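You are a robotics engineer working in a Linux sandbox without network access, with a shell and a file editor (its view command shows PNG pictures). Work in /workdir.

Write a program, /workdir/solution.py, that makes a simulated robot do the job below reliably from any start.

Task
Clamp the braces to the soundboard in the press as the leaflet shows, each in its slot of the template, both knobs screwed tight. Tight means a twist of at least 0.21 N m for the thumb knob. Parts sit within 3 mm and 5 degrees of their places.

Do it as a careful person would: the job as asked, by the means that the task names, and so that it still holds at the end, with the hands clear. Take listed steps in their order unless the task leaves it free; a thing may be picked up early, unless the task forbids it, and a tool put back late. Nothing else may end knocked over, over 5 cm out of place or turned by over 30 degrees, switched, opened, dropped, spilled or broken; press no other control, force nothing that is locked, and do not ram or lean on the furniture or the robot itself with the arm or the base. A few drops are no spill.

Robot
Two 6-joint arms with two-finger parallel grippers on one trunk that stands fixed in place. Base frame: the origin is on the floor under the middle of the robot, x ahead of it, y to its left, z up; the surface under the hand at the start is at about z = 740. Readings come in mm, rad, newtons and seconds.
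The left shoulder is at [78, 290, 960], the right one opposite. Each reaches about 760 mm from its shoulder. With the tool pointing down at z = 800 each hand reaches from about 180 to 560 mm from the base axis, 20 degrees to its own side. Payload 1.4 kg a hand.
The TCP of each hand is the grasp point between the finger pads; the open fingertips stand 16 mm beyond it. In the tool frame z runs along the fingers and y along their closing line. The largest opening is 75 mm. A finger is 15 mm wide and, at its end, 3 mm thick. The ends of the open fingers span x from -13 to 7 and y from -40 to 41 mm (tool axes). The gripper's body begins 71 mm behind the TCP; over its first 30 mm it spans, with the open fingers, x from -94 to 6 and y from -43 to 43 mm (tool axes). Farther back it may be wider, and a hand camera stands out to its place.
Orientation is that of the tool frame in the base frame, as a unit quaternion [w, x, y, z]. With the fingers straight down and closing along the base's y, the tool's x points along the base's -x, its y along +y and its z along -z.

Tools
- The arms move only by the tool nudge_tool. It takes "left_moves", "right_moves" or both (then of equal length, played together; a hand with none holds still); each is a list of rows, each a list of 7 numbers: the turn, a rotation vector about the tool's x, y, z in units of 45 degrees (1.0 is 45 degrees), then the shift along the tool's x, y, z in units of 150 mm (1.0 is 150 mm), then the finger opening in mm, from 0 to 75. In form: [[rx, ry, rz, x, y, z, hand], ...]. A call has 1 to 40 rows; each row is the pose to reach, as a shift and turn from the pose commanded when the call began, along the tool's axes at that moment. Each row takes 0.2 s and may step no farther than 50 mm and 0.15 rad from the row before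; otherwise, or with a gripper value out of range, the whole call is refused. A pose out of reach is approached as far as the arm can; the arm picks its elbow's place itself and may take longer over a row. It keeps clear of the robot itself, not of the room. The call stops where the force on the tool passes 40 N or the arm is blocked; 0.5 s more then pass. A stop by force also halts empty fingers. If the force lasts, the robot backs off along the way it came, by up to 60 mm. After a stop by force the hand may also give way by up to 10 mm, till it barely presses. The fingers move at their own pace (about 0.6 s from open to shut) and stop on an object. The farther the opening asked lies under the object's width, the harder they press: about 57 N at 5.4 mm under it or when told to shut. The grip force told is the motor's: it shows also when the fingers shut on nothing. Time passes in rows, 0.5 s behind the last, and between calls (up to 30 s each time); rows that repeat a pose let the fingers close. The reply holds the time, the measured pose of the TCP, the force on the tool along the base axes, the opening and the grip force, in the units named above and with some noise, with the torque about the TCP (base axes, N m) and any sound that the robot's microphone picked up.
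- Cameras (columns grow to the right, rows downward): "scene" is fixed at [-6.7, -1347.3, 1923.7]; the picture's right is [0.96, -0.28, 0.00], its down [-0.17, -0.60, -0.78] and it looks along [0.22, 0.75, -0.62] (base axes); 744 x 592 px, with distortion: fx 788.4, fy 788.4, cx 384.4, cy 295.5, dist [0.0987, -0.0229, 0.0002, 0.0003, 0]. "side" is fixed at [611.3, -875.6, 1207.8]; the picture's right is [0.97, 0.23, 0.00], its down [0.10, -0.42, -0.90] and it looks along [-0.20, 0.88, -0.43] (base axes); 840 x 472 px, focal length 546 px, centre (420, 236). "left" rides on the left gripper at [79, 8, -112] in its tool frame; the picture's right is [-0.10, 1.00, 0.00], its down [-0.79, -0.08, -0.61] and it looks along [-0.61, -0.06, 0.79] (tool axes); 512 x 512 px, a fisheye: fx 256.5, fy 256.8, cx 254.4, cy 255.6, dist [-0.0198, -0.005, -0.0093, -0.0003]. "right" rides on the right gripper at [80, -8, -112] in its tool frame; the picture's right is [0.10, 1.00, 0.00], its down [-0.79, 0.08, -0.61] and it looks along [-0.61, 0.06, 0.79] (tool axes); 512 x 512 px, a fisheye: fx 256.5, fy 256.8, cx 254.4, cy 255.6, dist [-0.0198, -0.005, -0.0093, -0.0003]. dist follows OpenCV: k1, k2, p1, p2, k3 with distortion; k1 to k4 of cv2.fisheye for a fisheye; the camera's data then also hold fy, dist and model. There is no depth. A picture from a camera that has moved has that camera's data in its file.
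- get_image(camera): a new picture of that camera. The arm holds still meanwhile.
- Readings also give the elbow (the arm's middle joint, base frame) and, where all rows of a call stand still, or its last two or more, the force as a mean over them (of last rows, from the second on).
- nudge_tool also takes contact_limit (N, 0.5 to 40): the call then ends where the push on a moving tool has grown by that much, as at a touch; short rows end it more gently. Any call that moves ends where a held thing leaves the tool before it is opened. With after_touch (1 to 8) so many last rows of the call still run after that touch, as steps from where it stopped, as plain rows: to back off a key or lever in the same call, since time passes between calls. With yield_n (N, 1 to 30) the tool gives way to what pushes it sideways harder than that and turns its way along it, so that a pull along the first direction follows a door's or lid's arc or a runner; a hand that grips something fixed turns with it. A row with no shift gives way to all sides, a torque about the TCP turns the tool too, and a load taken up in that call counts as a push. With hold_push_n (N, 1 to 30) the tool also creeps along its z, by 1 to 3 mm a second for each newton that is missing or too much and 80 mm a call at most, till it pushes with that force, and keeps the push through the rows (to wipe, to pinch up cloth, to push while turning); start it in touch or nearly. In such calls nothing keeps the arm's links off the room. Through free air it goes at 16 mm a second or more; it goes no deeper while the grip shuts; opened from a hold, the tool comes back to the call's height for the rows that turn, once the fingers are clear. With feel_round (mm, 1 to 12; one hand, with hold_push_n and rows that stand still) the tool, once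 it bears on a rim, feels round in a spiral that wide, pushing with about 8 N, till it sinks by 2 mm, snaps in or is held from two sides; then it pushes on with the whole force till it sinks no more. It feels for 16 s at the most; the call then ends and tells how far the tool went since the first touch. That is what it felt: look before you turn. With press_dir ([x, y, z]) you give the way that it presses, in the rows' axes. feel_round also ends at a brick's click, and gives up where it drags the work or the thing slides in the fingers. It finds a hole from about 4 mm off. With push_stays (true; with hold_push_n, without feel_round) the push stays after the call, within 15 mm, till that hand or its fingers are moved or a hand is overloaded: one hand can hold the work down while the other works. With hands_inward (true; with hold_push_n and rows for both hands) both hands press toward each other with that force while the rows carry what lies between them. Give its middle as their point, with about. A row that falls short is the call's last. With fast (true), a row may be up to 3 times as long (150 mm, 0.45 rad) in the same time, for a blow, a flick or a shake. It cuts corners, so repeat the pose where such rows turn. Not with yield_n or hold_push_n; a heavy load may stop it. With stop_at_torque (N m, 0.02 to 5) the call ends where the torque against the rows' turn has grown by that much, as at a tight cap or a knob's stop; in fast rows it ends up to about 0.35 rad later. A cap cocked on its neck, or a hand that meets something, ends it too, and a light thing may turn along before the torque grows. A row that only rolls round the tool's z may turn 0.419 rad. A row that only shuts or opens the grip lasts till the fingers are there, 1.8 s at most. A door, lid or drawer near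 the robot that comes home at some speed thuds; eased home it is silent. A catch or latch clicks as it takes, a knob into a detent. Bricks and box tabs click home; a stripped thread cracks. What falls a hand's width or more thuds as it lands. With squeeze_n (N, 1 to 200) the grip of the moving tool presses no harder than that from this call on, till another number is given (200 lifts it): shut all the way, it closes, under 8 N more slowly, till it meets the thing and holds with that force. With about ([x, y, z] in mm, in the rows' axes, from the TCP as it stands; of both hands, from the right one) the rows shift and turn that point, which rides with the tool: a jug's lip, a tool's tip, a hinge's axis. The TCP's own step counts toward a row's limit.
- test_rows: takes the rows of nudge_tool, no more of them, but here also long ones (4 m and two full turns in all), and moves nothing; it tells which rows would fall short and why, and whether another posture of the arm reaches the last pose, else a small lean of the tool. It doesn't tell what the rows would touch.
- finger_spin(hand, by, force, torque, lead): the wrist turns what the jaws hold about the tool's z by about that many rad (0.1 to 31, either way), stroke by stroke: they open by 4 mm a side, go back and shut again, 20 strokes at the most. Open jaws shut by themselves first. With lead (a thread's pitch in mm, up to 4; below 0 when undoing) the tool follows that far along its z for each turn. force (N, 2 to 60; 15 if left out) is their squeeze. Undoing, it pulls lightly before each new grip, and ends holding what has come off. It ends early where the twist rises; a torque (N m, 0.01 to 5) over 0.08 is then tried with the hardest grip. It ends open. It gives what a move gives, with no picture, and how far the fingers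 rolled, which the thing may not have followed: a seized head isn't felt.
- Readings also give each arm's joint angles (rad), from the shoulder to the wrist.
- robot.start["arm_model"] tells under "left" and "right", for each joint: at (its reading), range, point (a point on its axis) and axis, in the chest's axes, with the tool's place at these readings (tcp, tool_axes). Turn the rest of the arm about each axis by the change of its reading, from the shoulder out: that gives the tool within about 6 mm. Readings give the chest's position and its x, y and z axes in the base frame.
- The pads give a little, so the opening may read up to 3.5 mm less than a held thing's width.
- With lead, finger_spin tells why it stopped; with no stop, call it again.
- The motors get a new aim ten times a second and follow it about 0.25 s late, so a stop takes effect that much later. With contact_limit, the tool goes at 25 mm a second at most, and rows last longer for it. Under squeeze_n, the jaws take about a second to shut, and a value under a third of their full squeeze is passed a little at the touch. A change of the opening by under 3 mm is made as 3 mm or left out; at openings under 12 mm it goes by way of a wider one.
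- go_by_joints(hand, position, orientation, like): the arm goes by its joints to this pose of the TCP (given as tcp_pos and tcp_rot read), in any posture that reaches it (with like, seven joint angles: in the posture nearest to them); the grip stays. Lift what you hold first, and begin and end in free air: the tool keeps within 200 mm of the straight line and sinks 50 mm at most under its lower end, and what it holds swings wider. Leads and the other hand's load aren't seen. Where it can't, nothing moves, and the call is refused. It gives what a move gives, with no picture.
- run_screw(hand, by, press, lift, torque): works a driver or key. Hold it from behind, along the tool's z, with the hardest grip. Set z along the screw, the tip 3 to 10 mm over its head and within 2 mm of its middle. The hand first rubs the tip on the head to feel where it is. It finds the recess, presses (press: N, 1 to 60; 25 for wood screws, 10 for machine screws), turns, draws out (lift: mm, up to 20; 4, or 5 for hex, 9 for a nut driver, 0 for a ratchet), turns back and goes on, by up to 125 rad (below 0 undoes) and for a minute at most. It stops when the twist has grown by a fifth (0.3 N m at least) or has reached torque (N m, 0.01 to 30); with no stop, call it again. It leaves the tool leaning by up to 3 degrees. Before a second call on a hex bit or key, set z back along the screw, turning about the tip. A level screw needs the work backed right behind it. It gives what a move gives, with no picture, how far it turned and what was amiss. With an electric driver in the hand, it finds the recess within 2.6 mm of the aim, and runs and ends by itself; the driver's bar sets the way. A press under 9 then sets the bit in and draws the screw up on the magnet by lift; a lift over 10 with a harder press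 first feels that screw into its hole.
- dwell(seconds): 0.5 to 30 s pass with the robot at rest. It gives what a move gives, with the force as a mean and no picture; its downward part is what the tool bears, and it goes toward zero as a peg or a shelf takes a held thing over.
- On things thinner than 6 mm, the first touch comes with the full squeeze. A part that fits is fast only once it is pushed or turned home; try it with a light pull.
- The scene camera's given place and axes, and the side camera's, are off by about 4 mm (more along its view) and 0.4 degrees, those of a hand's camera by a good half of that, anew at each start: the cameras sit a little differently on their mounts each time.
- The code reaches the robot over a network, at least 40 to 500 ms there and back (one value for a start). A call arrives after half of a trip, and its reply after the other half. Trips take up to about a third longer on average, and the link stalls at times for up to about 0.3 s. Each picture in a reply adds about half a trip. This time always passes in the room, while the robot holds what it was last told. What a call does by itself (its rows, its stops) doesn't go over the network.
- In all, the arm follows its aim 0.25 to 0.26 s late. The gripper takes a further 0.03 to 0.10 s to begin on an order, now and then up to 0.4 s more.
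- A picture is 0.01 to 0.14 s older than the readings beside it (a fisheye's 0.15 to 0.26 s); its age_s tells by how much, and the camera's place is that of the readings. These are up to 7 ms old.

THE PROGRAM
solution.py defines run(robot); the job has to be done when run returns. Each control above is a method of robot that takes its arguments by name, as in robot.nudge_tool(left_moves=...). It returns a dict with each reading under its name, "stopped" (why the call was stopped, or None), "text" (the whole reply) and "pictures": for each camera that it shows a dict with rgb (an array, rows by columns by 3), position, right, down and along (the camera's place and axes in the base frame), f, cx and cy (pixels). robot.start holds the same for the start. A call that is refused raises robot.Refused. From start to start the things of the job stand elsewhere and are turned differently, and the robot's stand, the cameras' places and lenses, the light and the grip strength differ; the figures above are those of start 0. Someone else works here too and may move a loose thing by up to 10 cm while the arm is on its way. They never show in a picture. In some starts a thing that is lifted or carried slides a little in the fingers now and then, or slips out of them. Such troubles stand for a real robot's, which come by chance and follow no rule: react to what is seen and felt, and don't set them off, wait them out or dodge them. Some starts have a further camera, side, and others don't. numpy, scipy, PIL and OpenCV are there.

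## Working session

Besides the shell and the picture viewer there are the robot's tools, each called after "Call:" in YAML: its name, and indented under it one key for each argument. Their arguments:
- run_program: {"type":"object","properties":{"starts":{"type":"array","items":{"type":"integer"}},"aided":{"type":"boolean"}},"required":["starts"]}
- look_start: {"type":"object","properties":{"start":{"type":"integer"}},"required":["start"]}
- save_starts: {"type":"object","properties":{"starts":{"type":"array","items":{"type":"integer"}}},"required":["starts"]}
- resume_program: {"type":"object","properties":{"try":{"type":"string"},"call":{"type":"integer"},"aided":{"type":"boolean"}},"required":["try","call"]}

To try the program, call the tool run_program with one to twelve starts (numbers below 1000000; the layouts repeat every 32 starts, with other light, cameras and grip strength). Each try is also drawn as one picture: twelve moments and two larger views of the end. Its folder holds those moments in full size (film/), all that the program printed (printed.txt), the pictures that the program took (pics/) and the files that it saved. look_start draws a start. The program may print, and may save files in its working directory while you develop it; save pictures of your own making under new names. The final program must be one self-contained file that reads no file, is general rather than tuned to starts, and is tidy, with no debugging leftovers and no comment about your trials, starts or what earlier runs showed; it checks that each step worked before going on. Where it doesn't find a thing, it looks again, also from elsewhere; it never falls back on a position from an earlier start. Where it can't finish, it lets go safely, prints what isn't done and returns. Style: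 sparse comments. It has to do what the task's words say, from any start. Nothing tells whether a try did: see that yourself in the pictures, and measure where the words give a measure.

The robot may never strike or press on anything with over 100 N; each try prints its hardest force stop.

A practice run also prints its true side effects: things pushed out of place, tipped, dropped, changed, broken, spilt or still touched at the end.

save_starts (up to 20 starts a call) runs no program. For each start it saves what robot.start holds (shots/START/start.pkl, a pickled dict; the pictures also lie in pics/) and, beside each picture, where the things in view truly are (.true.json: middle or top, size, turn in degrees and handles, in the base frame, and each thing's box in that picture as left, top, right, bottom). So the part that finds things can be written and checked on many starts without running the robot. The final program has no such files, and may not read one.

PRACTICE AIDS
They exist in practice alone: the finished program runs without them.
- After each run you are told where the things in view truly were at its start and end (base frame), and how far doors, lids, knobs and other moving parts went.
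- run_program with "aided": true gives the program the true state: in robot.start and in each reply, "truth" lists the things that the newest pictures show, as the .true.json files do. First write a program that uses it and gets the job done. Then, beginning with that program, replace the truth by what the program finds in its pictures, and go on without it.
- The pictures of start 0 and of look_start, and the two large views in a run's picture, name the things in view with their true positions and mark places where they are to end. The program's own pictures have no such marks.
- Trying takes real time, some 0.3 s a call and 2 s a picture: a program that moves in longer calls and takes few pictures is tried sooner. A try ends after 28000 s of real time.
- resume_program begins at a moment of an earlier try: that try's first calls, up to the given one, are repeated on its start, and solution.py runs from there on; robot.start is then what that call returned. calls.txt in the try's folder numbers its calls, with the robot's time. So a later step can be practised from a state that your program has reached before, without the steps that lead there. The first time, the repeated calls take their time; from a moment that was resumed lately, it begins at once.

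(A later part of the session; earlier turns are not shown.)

View /workdir/v1.png

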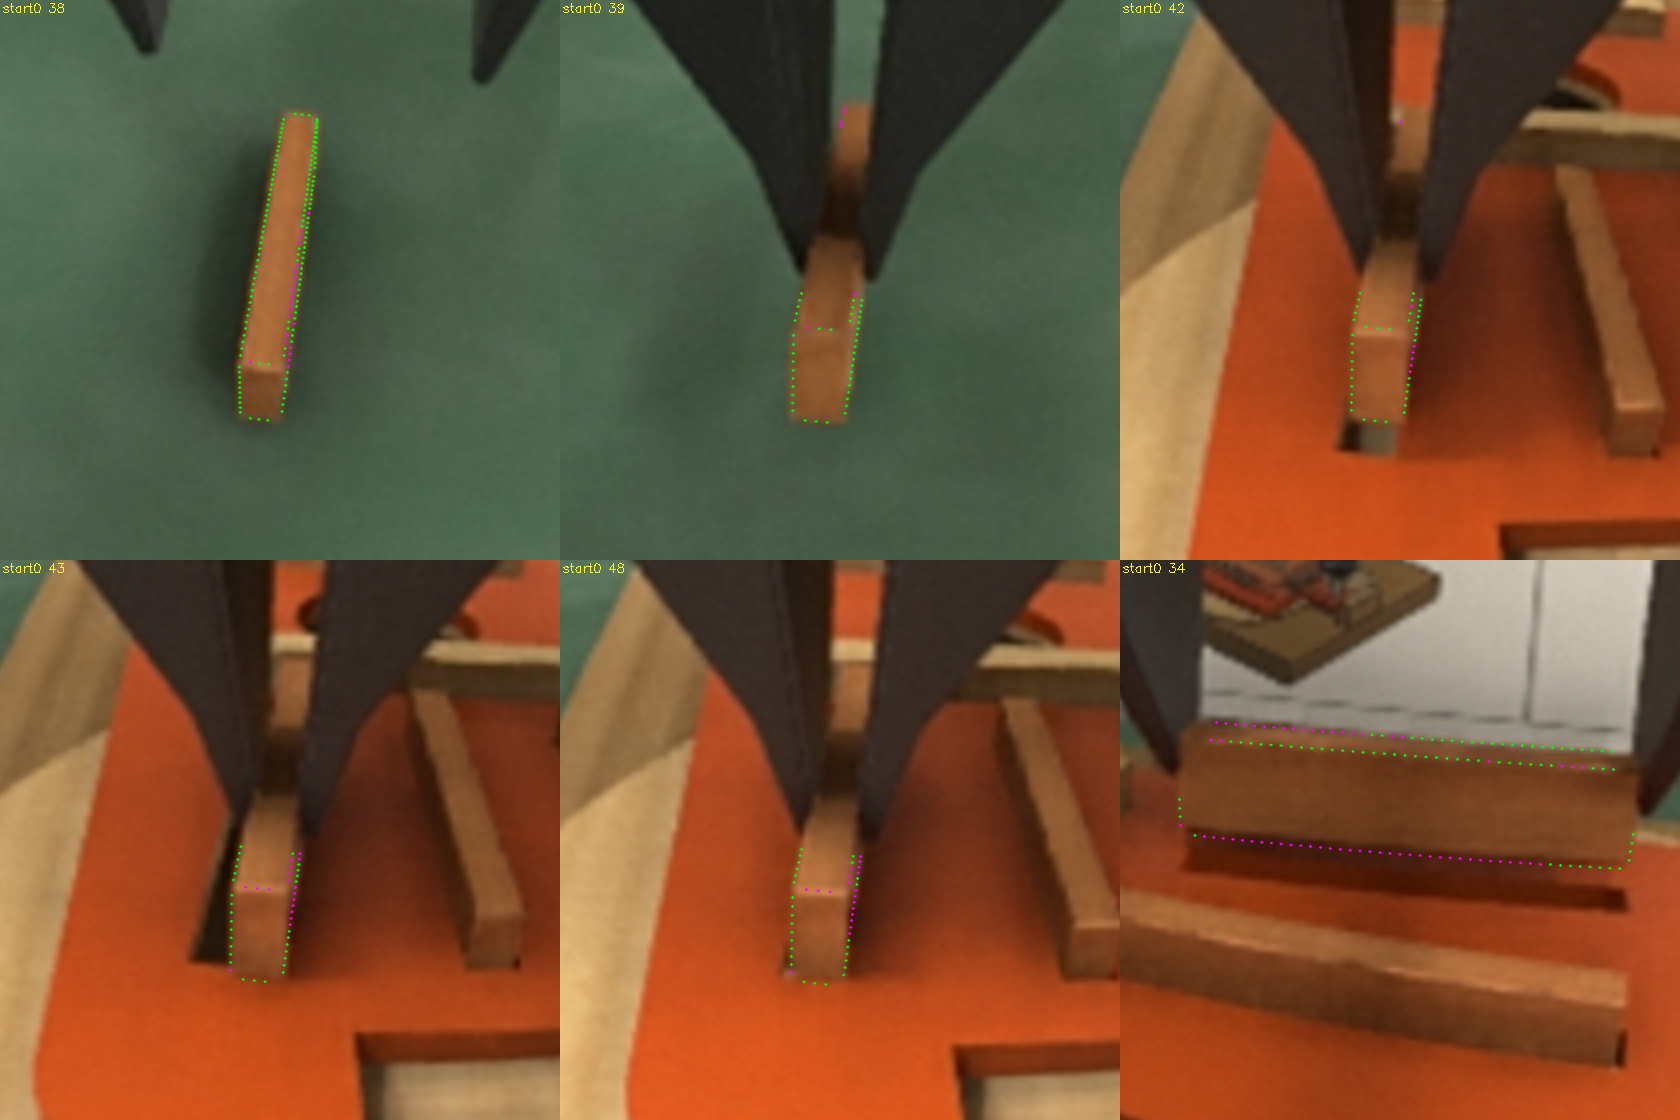

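```bash
cd /workdir && ls && wc -l src/* dev/* && cat mk.sh && cat src/a_geom.py src/b_vision.py
```

```text
__pycache__
dev
mk.sh
old
pics
runs
shots
solution.py
src
start0
t1.py
t2.py
v1.png
   193 src/a_geom.py
   174 src/b_vision.py
   148 src/c_shapes.py
   240 src/d_arm.py
   146 src/e_find.py
   165 src/f_bench.py
   113 src/g_plan.py
   169 src/h_hands.py
    85 src/i_job.py
   473 dev/armdata.pkl
    57 dev/d.py
    25 dev/e.py
    35 dev/ex1.py
    54 dev/ex2.py
    41 dev/ex3.py
    35 dev/ex4.py
    81 dev/explore_base.py
   168 dev/hook.py
    84 dev/kin.py
    14 dev/lay.py
    40 dev/load.py
     0 dev/masks75.pkl
     1 dev/mount.pkl
    69 dev/parts_ba.pkl
    23 dev/pfit.py
    20 dev/plot.py
   190 dev/press_ba.pkl
   211 dev/vis.py
    36 dev/x1.py
    54 dev/x2.py
    26 dev/x3.py
    25 dev/x4.py
  3195 total
#!/bin/bash
cd /workdir; if [ -n "$1" ]; then cat src/*.py dev/hook.py dev/$1.py > solution.py; else cat src/*.py > solution.py; fi
if [ -n "$2" ]; then python3 - "$2" <<'PY'
import sys,zlib,base64,pickle
d=open('runs/'+sys.argv[1],'rb').read(); print('resume at call',pickle.loads(d)[0])
open('solution.py','a').write('\nSTATE = %r\n'%base64.b64encode(zlib.compress(d)))
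PY
fi
python3 -m py_compile solution.py && wc -l solution.py
"""Clamps the braces to the soundboard in the press, guided by the two hand cameras."""
import itertools

import cv2
import numpy as np
from scipy.interpolate import CubicSpline
from scipy.spatial.transform import Rotation

DEG = np.pi / 180
TABLE = 740.0
UP = np.array([0.0, 0.0, 1.0])


class Trouble(Exception):
    """A step that did not work out."""


# Geometry

def unit(v):
    v = np.asarray(v, float)
    return v / np.linalg.norm(v, axis=-1, keepdims=True)


def rot(v):
    return cv2.Rodrigues(np.array(v, float))[0]


def rvec(R):
    return Rotation.from_matrix(R).as_rotvec()


def rx(a):
    c, s = np.cos(a), np.sin(a)
    return np.array([[1, 0, 0], [0, c, -s], [0, s, c]])


def ry(a):
    c, s = np.cos(a), np.sin(a)
    return np.array([[c, 0, s], [0, 1, 0], [-s, 0, c]])


def rz(a):
    c, s = np.cos(a), np.sin(a)
    return np.array([[c, -s, 0], [s, c, 0], [0, 0, 1]])


def pose(R=None, p=(0, 0, 0)):
    T = np.eye(4)
    if R is not None:
        T[:3, :3] = R
    T[:3, 3] = p
    return T


def shift(x=0.0, y=0.0, z=0.0):
    return pose(None, (x, y, z))


def flat(x=0.0, y=0.0, z=0.0, yaw=0.0):
    return pose(rz(yaw), (x, y, z))


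def yaw_of(T):
    return np.arctan2(T[1, 0], T[0, 0])


def tilt_of(T):
    return np.arccos(np.clip(T[2, 2], -1, 1))


def inv(T):
    return pose(T[:3, :3].T, -T[:3, :3].T @ T[:3, 3])


def apply(T, P):
    return np.asarray(P, float) @ T[:3, :3].T + T[:3, 3]


def twist(x):
    return pose(rot(x[:3]), x[3:6])


def untwist(T):
    return np.r_[rvec(T[:3, :3]), T[:3, 3]]


def adjoint(T):
    """Carries a twist from the frame T to the frame that T is given in."""
    R, p = T[:3, :3], T[:3, 3]
    A = np.zeros((6, 6))
    A[:3, :3] = A[3:, 3:] = R
    A[3:, :3] = np.array([[0, -p[2], p[1]], [p[2], 0, -p[0]], [-p[1], p[0], 0]]) @ R
    return A


def spread(turn, move):
    """Covariance of a twist from deviations in degrees and mm."""
    return np.diag(np.r_[np.ones(3) * turn * DEG, np.ones(3) * move] ** 2)


def carried(cov, T):
    A = adjoint(T)
    return A @ cov @ A.T


def apart(A, B):
    return float(np.linalg.norm(A[:2, 3] - B[:2, 3]))


def rect(a, b, x=0.0, y=0.0, turn=0.0):
    return np.array([[-a, -b], [a, -b], [a, b], [-a, b]]) / 2 @ rz(turn)[:2, :2].T + [x, y]


def circle(r, x=0.0, y=0.0, n=48):
    a = np.arange(n) * 2 * np.pi / n
    return np.c_[x + r * np.cos(a), y + r * np.sin(a)]


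def lifted(poly, z):
    return np.c_[poly, np.full(len(poly), z)]


def resample(poly, step, gap=0.0):
    """Points along a closed polygon with their tangents, kept a gap away from its corners."""
    d = np.roll(poly, -1, 0) - poly
    seg = np.linalg.norm(d, axis=1)
    a, tan, seg = poly[seg > 1e-6], unit(d[seg > 1e-6]), seg[seg > 1e-6]
    ends = np.r_[0, np.cumsum(seg)]
    n = max(1, round(ends[-1] / step))
    s = (np.arange(n) + .5) * ends[-1] / n
    sharp = ends[:-1][(tan * np.roll(tan, 1, 0)).sum(1) < .8]
    if gap and len(sharp):
        s = s[np.abs(s[:, None] - np.r_[sharp, sharp + ends[-1]]).min(1) > gap]
    i = np.searchsorted(ends, s) - 1
    return a[i] + tan[i] * (s - ends[i])[:, None], tan[i]


# Arm kinematics

SIDE = {'left': 1, 'right': -1}
SHOULDER = {hand: np.array([60.0, 300.0 * side, 960.0]) for hand, side in SIDE.items()}
UPPER, FORE, WRIST = 264.0, float(np.hypot(245, 60)), 74.0
CRANK = float(np.arctan2(60, 245))
TOOL = np.array([44.0, 0.0, 166.3])
Q_MIN = np.array([-2.583, -1.536, 0.035, -1.536, 0.035, -2.059]) + .02
Q_MAX = np.array([3.019, 2.059, 3.054, 1.536, 3.107, 2.059]) - .02
Q_MIN[2] = CRANK + .12
DOWN = np.diag([-1.0, 1.0, -1.0])


def chain(hand, q):
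    """Tool pose, joint points and joint axes for six joint angles."""
    s = SIDE[hand]
    R = rz(-s * q[0])
    p0 = SHOULDER[hand]
    p1 = p0 + R[:, 0] * 20
    y = R[:, 1]
    R = R @ ry(q[1])
    p2 = p1 + R[:, 2] * UPPER
    R = R @ ry(q[2] - np.pi / 2)
    p3 = p2 + R @ [245, 0, 60]
    R = R @ ry(q[3] - np.pi / 2)
    p4 = p3 - R[:, 2] * WRIST
    roll = s * R[:, 0]
    R = R @ rx(s * (q[4] - np.pi / 2))
    spin = s * R[:, 2]
    R = R @ rz(s * q[5]) @ DOWN
    return pose(R, p4 + R @ TOOL), np.array([p0, p1, p2, p3, p4, p4]), np.array([-s * UP, y, y, y, roll, spin])


def joints(hand, T):
    """Joint angles for tool poses (any leading axes), and the mm of stretch that the arm has left."""
    s = SIDE[hand]
    R = T[..., :3, :3]
    w = T[..., :3, 3] - R @ TOOL - SHOULDER[hand]
    a = np.arctan2(w[..., 1], w[..., 0])
    c, n = np.cos(a)[..., None], np.sin(a)[..., None]
    out, across = c * R[..., 0, :] + n * R[..., 1, :], c * R[..., 1, :] - n * R[..., 0, :]
    pitch = np.arctan2(-out[..., 2], -R[..., 2, 2])
    roll = np.arcsin(np.clip(across[..., 2], -1, 1))
    spin = np.arctan2(-across[..., 0], across[..., 1])
    u = np.hypot(w[..., 0], w[..., 1]) - 20 + WRIST * np.sin(pitch)
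    v = w[..., 2] + WRIST * np.cos(pitch)
    d = np.hypot(u, v)
    bend = np.arccos(np.clip((d * d - UPPER ** 2 - FORE ** 2) / (2 * UPPER * FORE), -1, np.cos(.12)))
    lift = np.arctan2(u, v) - np.arctan2(FORE * np.sin(bend), UPPER + FORE * np.cos(bend))
    q = [-s * a, lift, bend + CRANK, pitch + np.pi - lift - bend - CRANK, np.pi / 2 + s * roll, s * spin]
    return np.stack(q, -1), UPPER + FORE - d


def screws(points, axes):
    return np.vstack([axes.T, np.cross(points, axes).T])


# Pictures and edges

GAMMA = 1.75


class Picture:
    """A fisheye picture. T is the camera's pose, cov its uncertainty, free the pixels that are not covered."""

    def __init__(self, data):
        self.img = np.ascontiguousarray(data['rgb'], np.float32)
        self.f = np.array([data['f'], data['fy']], float)
        self.c = np.array([data['cx'], data['cy']], float)
        self.k = np.array(data['dist'], float)
        h, w = self.img.shape[:2]
        self.free = (np.hypot(*np.meshgrid(np.arange(w) - self.c[0], np.arange(h) - self.c[1])) < 1.02 * self.f[0]).astype(np.uint8)
        self.T, self.cov = np.eye(4), np.zeros((6, 6))

    def stretch(self, angle):
        u, k = np.minimum(angle, 1.3) ** 2, self.k
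        return 1 + u * (k[0] + u * (k[1] + u * (k[2] + u * k[3])))

    def lens(self, P):
        r = np.hypot(P[:, 0], P[:, 1]) + 1e-9
        angle = np.arctan2(r, P[:, 2])
        return P[:, :2] * (angle * self.stretch(angle) / r)[:, None] * self.f + self.c

    def project(self, P):
        return self.lens(apply(inv(self.T), np.reshape(P, (-1, 3))))

    def on_plane(self, uv, z):
        d = (np.reshape(uv, (-1, 2)) - self.c) / self.f
        angle = r = np.hypot(d[:, 0], d[:, 1]) + 1e-9
        for _ in range(5):
            angle = r / self.stretch(angle)
        ray = np.c_[d * (np.sin(angle) / r)[:, None], np.cos(angle)] @ self.T[:3, :3].T
        return self.T[:3, 3] + ray * ((z - self.T[2, 3]) / np.minimum(ray[:, 2], -1e-3))[:, None]

    def sample(self, uv, img=None, mode=cv2.INTER_LINEAR):
        uv = np.asarray(uv, np.float32)
        return cv2.remap(self.img if img is None else img, uv[..., 0], uv[..., 1], mode)

    def ortho(self, T, xs, ys):
        """Colours on a grid in the plane of T, and where they are seen."""
        X, Y = np.meshgrid(xs, ys)
        uv = self.project(apply(T, np.c_[X.ravel(), Y.ravel(), np.zeros(X.size)])).reshape(*X.shape, 2)
        return self.sample(uv), self.sample(uv, self.free, cv2.INTER_NEAREST) > 0

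    def shadow(self, lumps, C, grow=0):
        """The pixels covered by convex lumps of points that lie at C in the camera's frame."""
        mask = np.zeros_like(self.free)
        for points in lumps:
            uv = np.clip(self.lens(apply(C, points)), -900, 1400)
            cv2.fillConvexPoly(mask, cv2.convexHull(np.round(uv * 8).astype(np.int32)), 1, shift=3)
        return cv2.dilate(mask, cv2.getStructuringElement(cv2.MORPH_ELLIPSE, (2 * grow + 1,) * 2))

    def without(self, mask):
        pic = object.__new__(Picture)
        pic.__dict__.update(self.__dict__, free=self.free & (mask == 0))
        return pic


class Edges:
    """Points on a body's edges: place, tangent, the normals of both faces, colour step and kind."""
    OUTLINE, MARK, LINE = range(3)

    def __init__(self, P, T, N1, N2, w, kind):
        self.P, self.T, self.N1, self.N2, self.w = (np.broadcast_to(np.asarray(a, float), (len(P), 3)) for a in (P, T, N1, N2, w))
        self.kind = np.broadcast_to(kind, len(P))

    def fields(self):
        return self.P, self.T, self.N1, self.N2, self.w, self.kind

    def __add__(self, other):
        return Edges(*map(np.concatenate, zip(self.fields(), other.fields())))

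    def __getitem__(self, keep):
        return Edges(*(a[keep] for a in self.fields()))

    def raised(self, z):
        return Edges(self.P + UP * z, *self.fields()[1:])

    def coloured(self, w):
        return Edges(*self.fields()[:4], w, self.kind)


def ring(poly, z, w, kind=Edges.MARK, step=3.0, up=1.0):
    """Edges along a level polygon that has its matter on the left."""
    p, t = resample(poly, step, 1.0)
    return Edges(lifted(p, z), lifted(t, 0), UP * up, lifted(t[:, ::-1] * [1, -1], 0), w, kind)


def prism(poly, z0, z1, w, step=3.0):
    return ring(poly, z1, w, Edges.OUTLINE, step) + ring(poly, z0, w, Edges.OUTLINE, step, -1.0)


def stroke(a, b, n, facing, out, w, kind=Edges.MARK):
    return Edges(np.linspace(a, b, n), unit(np.subtract(b, a)), facing, out, w, kind)


def block(a, b, z0, z1, w, step=2.0):
    edges = ring(rect(a, b), z1, w, Edges.MARK, step) + ring(rect(a, b), z0, w, Edges.OUTLINE, step, -1.0)
    for x, y in rect(a, b):
        n = max(2, round((z1 - z0) / step) - 1)
        edges += stroke((x, y, z0 + 1.5), (x, y, z1 - 1.5), n, (np.sign(x), 0, 0), (0, np.sign(y), 0), w, Edges.OUTLINE)
    return edges


def locate(pic, E, C):
    """Indices, pixels, outward normals and pose derivatives of the edges that face the camera."""
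    eye = inv(C)[:3, 3] - E.P
    one, two = (eye * E.N1).sum(1) > 0, (eye * E.N2).sum(1) > 0
    X = apply(C, E.P)
    uv = pic.lens(X)
    free = pic.sample(uv[None], pic.free, cv2.INTER_NEAREST)[0] > 0
    idx = np.flatnonzero(np.where(E.kind == Edges.OUTLINE, one != two, one) & free)
    X, uv = X[idx], uv[idx]
    D = np.stack([(pic.lens(X + e) - uv) / .01 for e in np.eye(3) * .01], 2) @ C[:3, :3]
    n = unit(np.einsum('nij,nj->ni', D, E.T[idx])[:, ::-1] * [1, -1] + 1e-12)
    g = np.einsum('ni,nij->nj', n, D)
    out = E.N2[idx] + E.N1[idx] * (E.kind[idx] == Edges.OUTLINE)[:, None]
    sign = np.where((g * out).sum(1) < 0, -1.0, 1.0)[:, None]
    return idx, uv, n * sign, np.c_[np.cross(E.P[idx], g), g] * sign


def find_edges(pic, uv, n, w, line, reach):
    """Offset along n and strength of the best colour step, or dark line, near each pixel; where w is zero any step counts."""
    s = np.arange(-reach - 1.5, reach + 1.6, .5)
    grid = uv[:, None] + s[None, :, None] * n[:, None]
    along = n[:, None, ::-1] * [1, -1]
    v = sum(pic.sample(grid + k * along) for k in (-1.2, 0, 1.2)) / 3
    if reach < 4:
        level = v.mean(1, keepdims=True) + 5
        v = level * (v / level) ** GAMMA / GAMMA
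    v = v[:, :-2] * .25 + v[:, 1:-1] * .5 + v[:, 2:] * .25
    step = np.where(line[:, None, None], v[:, :-4] + v[:, 4:] - 2 * v[:, 2:-2], (v[:, :-4] + v[:, 1:-3] - v[:, 3:-1] - v[:, 4:]) / 2)
    score = np.where(w.any(1)[:, None], np.einsum('nsc,nc->ns', step, w), .6 * np.linalg.norm(step, axis=2))
    s = s[3:-3]
    free = pic.sample(grid[:, 3:-3], pic.free, cv2.INTER_NEAREST) > 0
    peak = np.zeros_like(free)
    peak[:, 1:-1] = (score[:, 1:-1] >= score[:, :-2]) & (score[:, 1:-1] > score[:, 2:]) & free[:, :-2] & free[:, 2:]
    i = np.arange(len(uv))
    j = np.clip((np.where(peak, score, 0) * np.exp(-(s / reach) ** 2)).argmax(1), 1, len(s) - 2)
    a, b, c = score[i, j - 1], score[i, j], score[i, j + 1]
    return s[j] + .25 * np.clip((a - c) / np.minimum(a - 2 * b + c, -1e-6), -1, 1), np.where(peak[i, j], b, 0)


class Fit:
    """A body's pose C in the camera's frame, found from its edges; cov is the doubt about the guess, in the body's frame."""

    def __init__(self, pic, E, guess, cov, reach=None):
        self.C, self.info, self.cov, self.good, self.share = guess, np.zeros((6, 6)), cov, 0, 0.0
        prior = np.linalg.inv(cov)
        idx, uv, n, J = locate(pic, E, guess)
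        if len(idx) < 8:
            return
        if reach is None:
            reach = min(36, 2.5 * np.sqrt(np.einsum('ni,ij,nj->n', J, cov, J).mean()))
        for reach in [r for r in (36, 25, 16, 10, 6, 4) if r < reach * 1.3] + [3, 2]:
            idx, uv, n, J = locate(pic, E, self.C)
            if len(idx) < 8:
                return
            off, strength = find_edges(pic, uv, n, E.w[idx], E.kind[idx] == Edges.LINE, reach)
            so_far, x = untwist(inv(guess) @ self.C), np.zeros(6)
            for soft in (reach * .6, reach * .3, reach * .2, max(reach * .12, .4)):
                weight = (strength > 3) / (1 + ((off - J @ x) / soft) ** 2) ** 2 / max(soft, .7) ** 2
                info = (J.T * weight) @ J
                x = np.linalg.solve(info + prior, (J.T * weight) @ off - prior @ so_far)
            self.C = self.C @ twist(x)
        good = (strength > 3) & (np.abs(off - J @ x) < .8)
        self.info, self.cov = info, np.linalg.inv(info + prior)
        self.good, self.share = int(good.sum()), float(good.mean())
        self.seen, self.hits, self.strength = idx, good, strength
```

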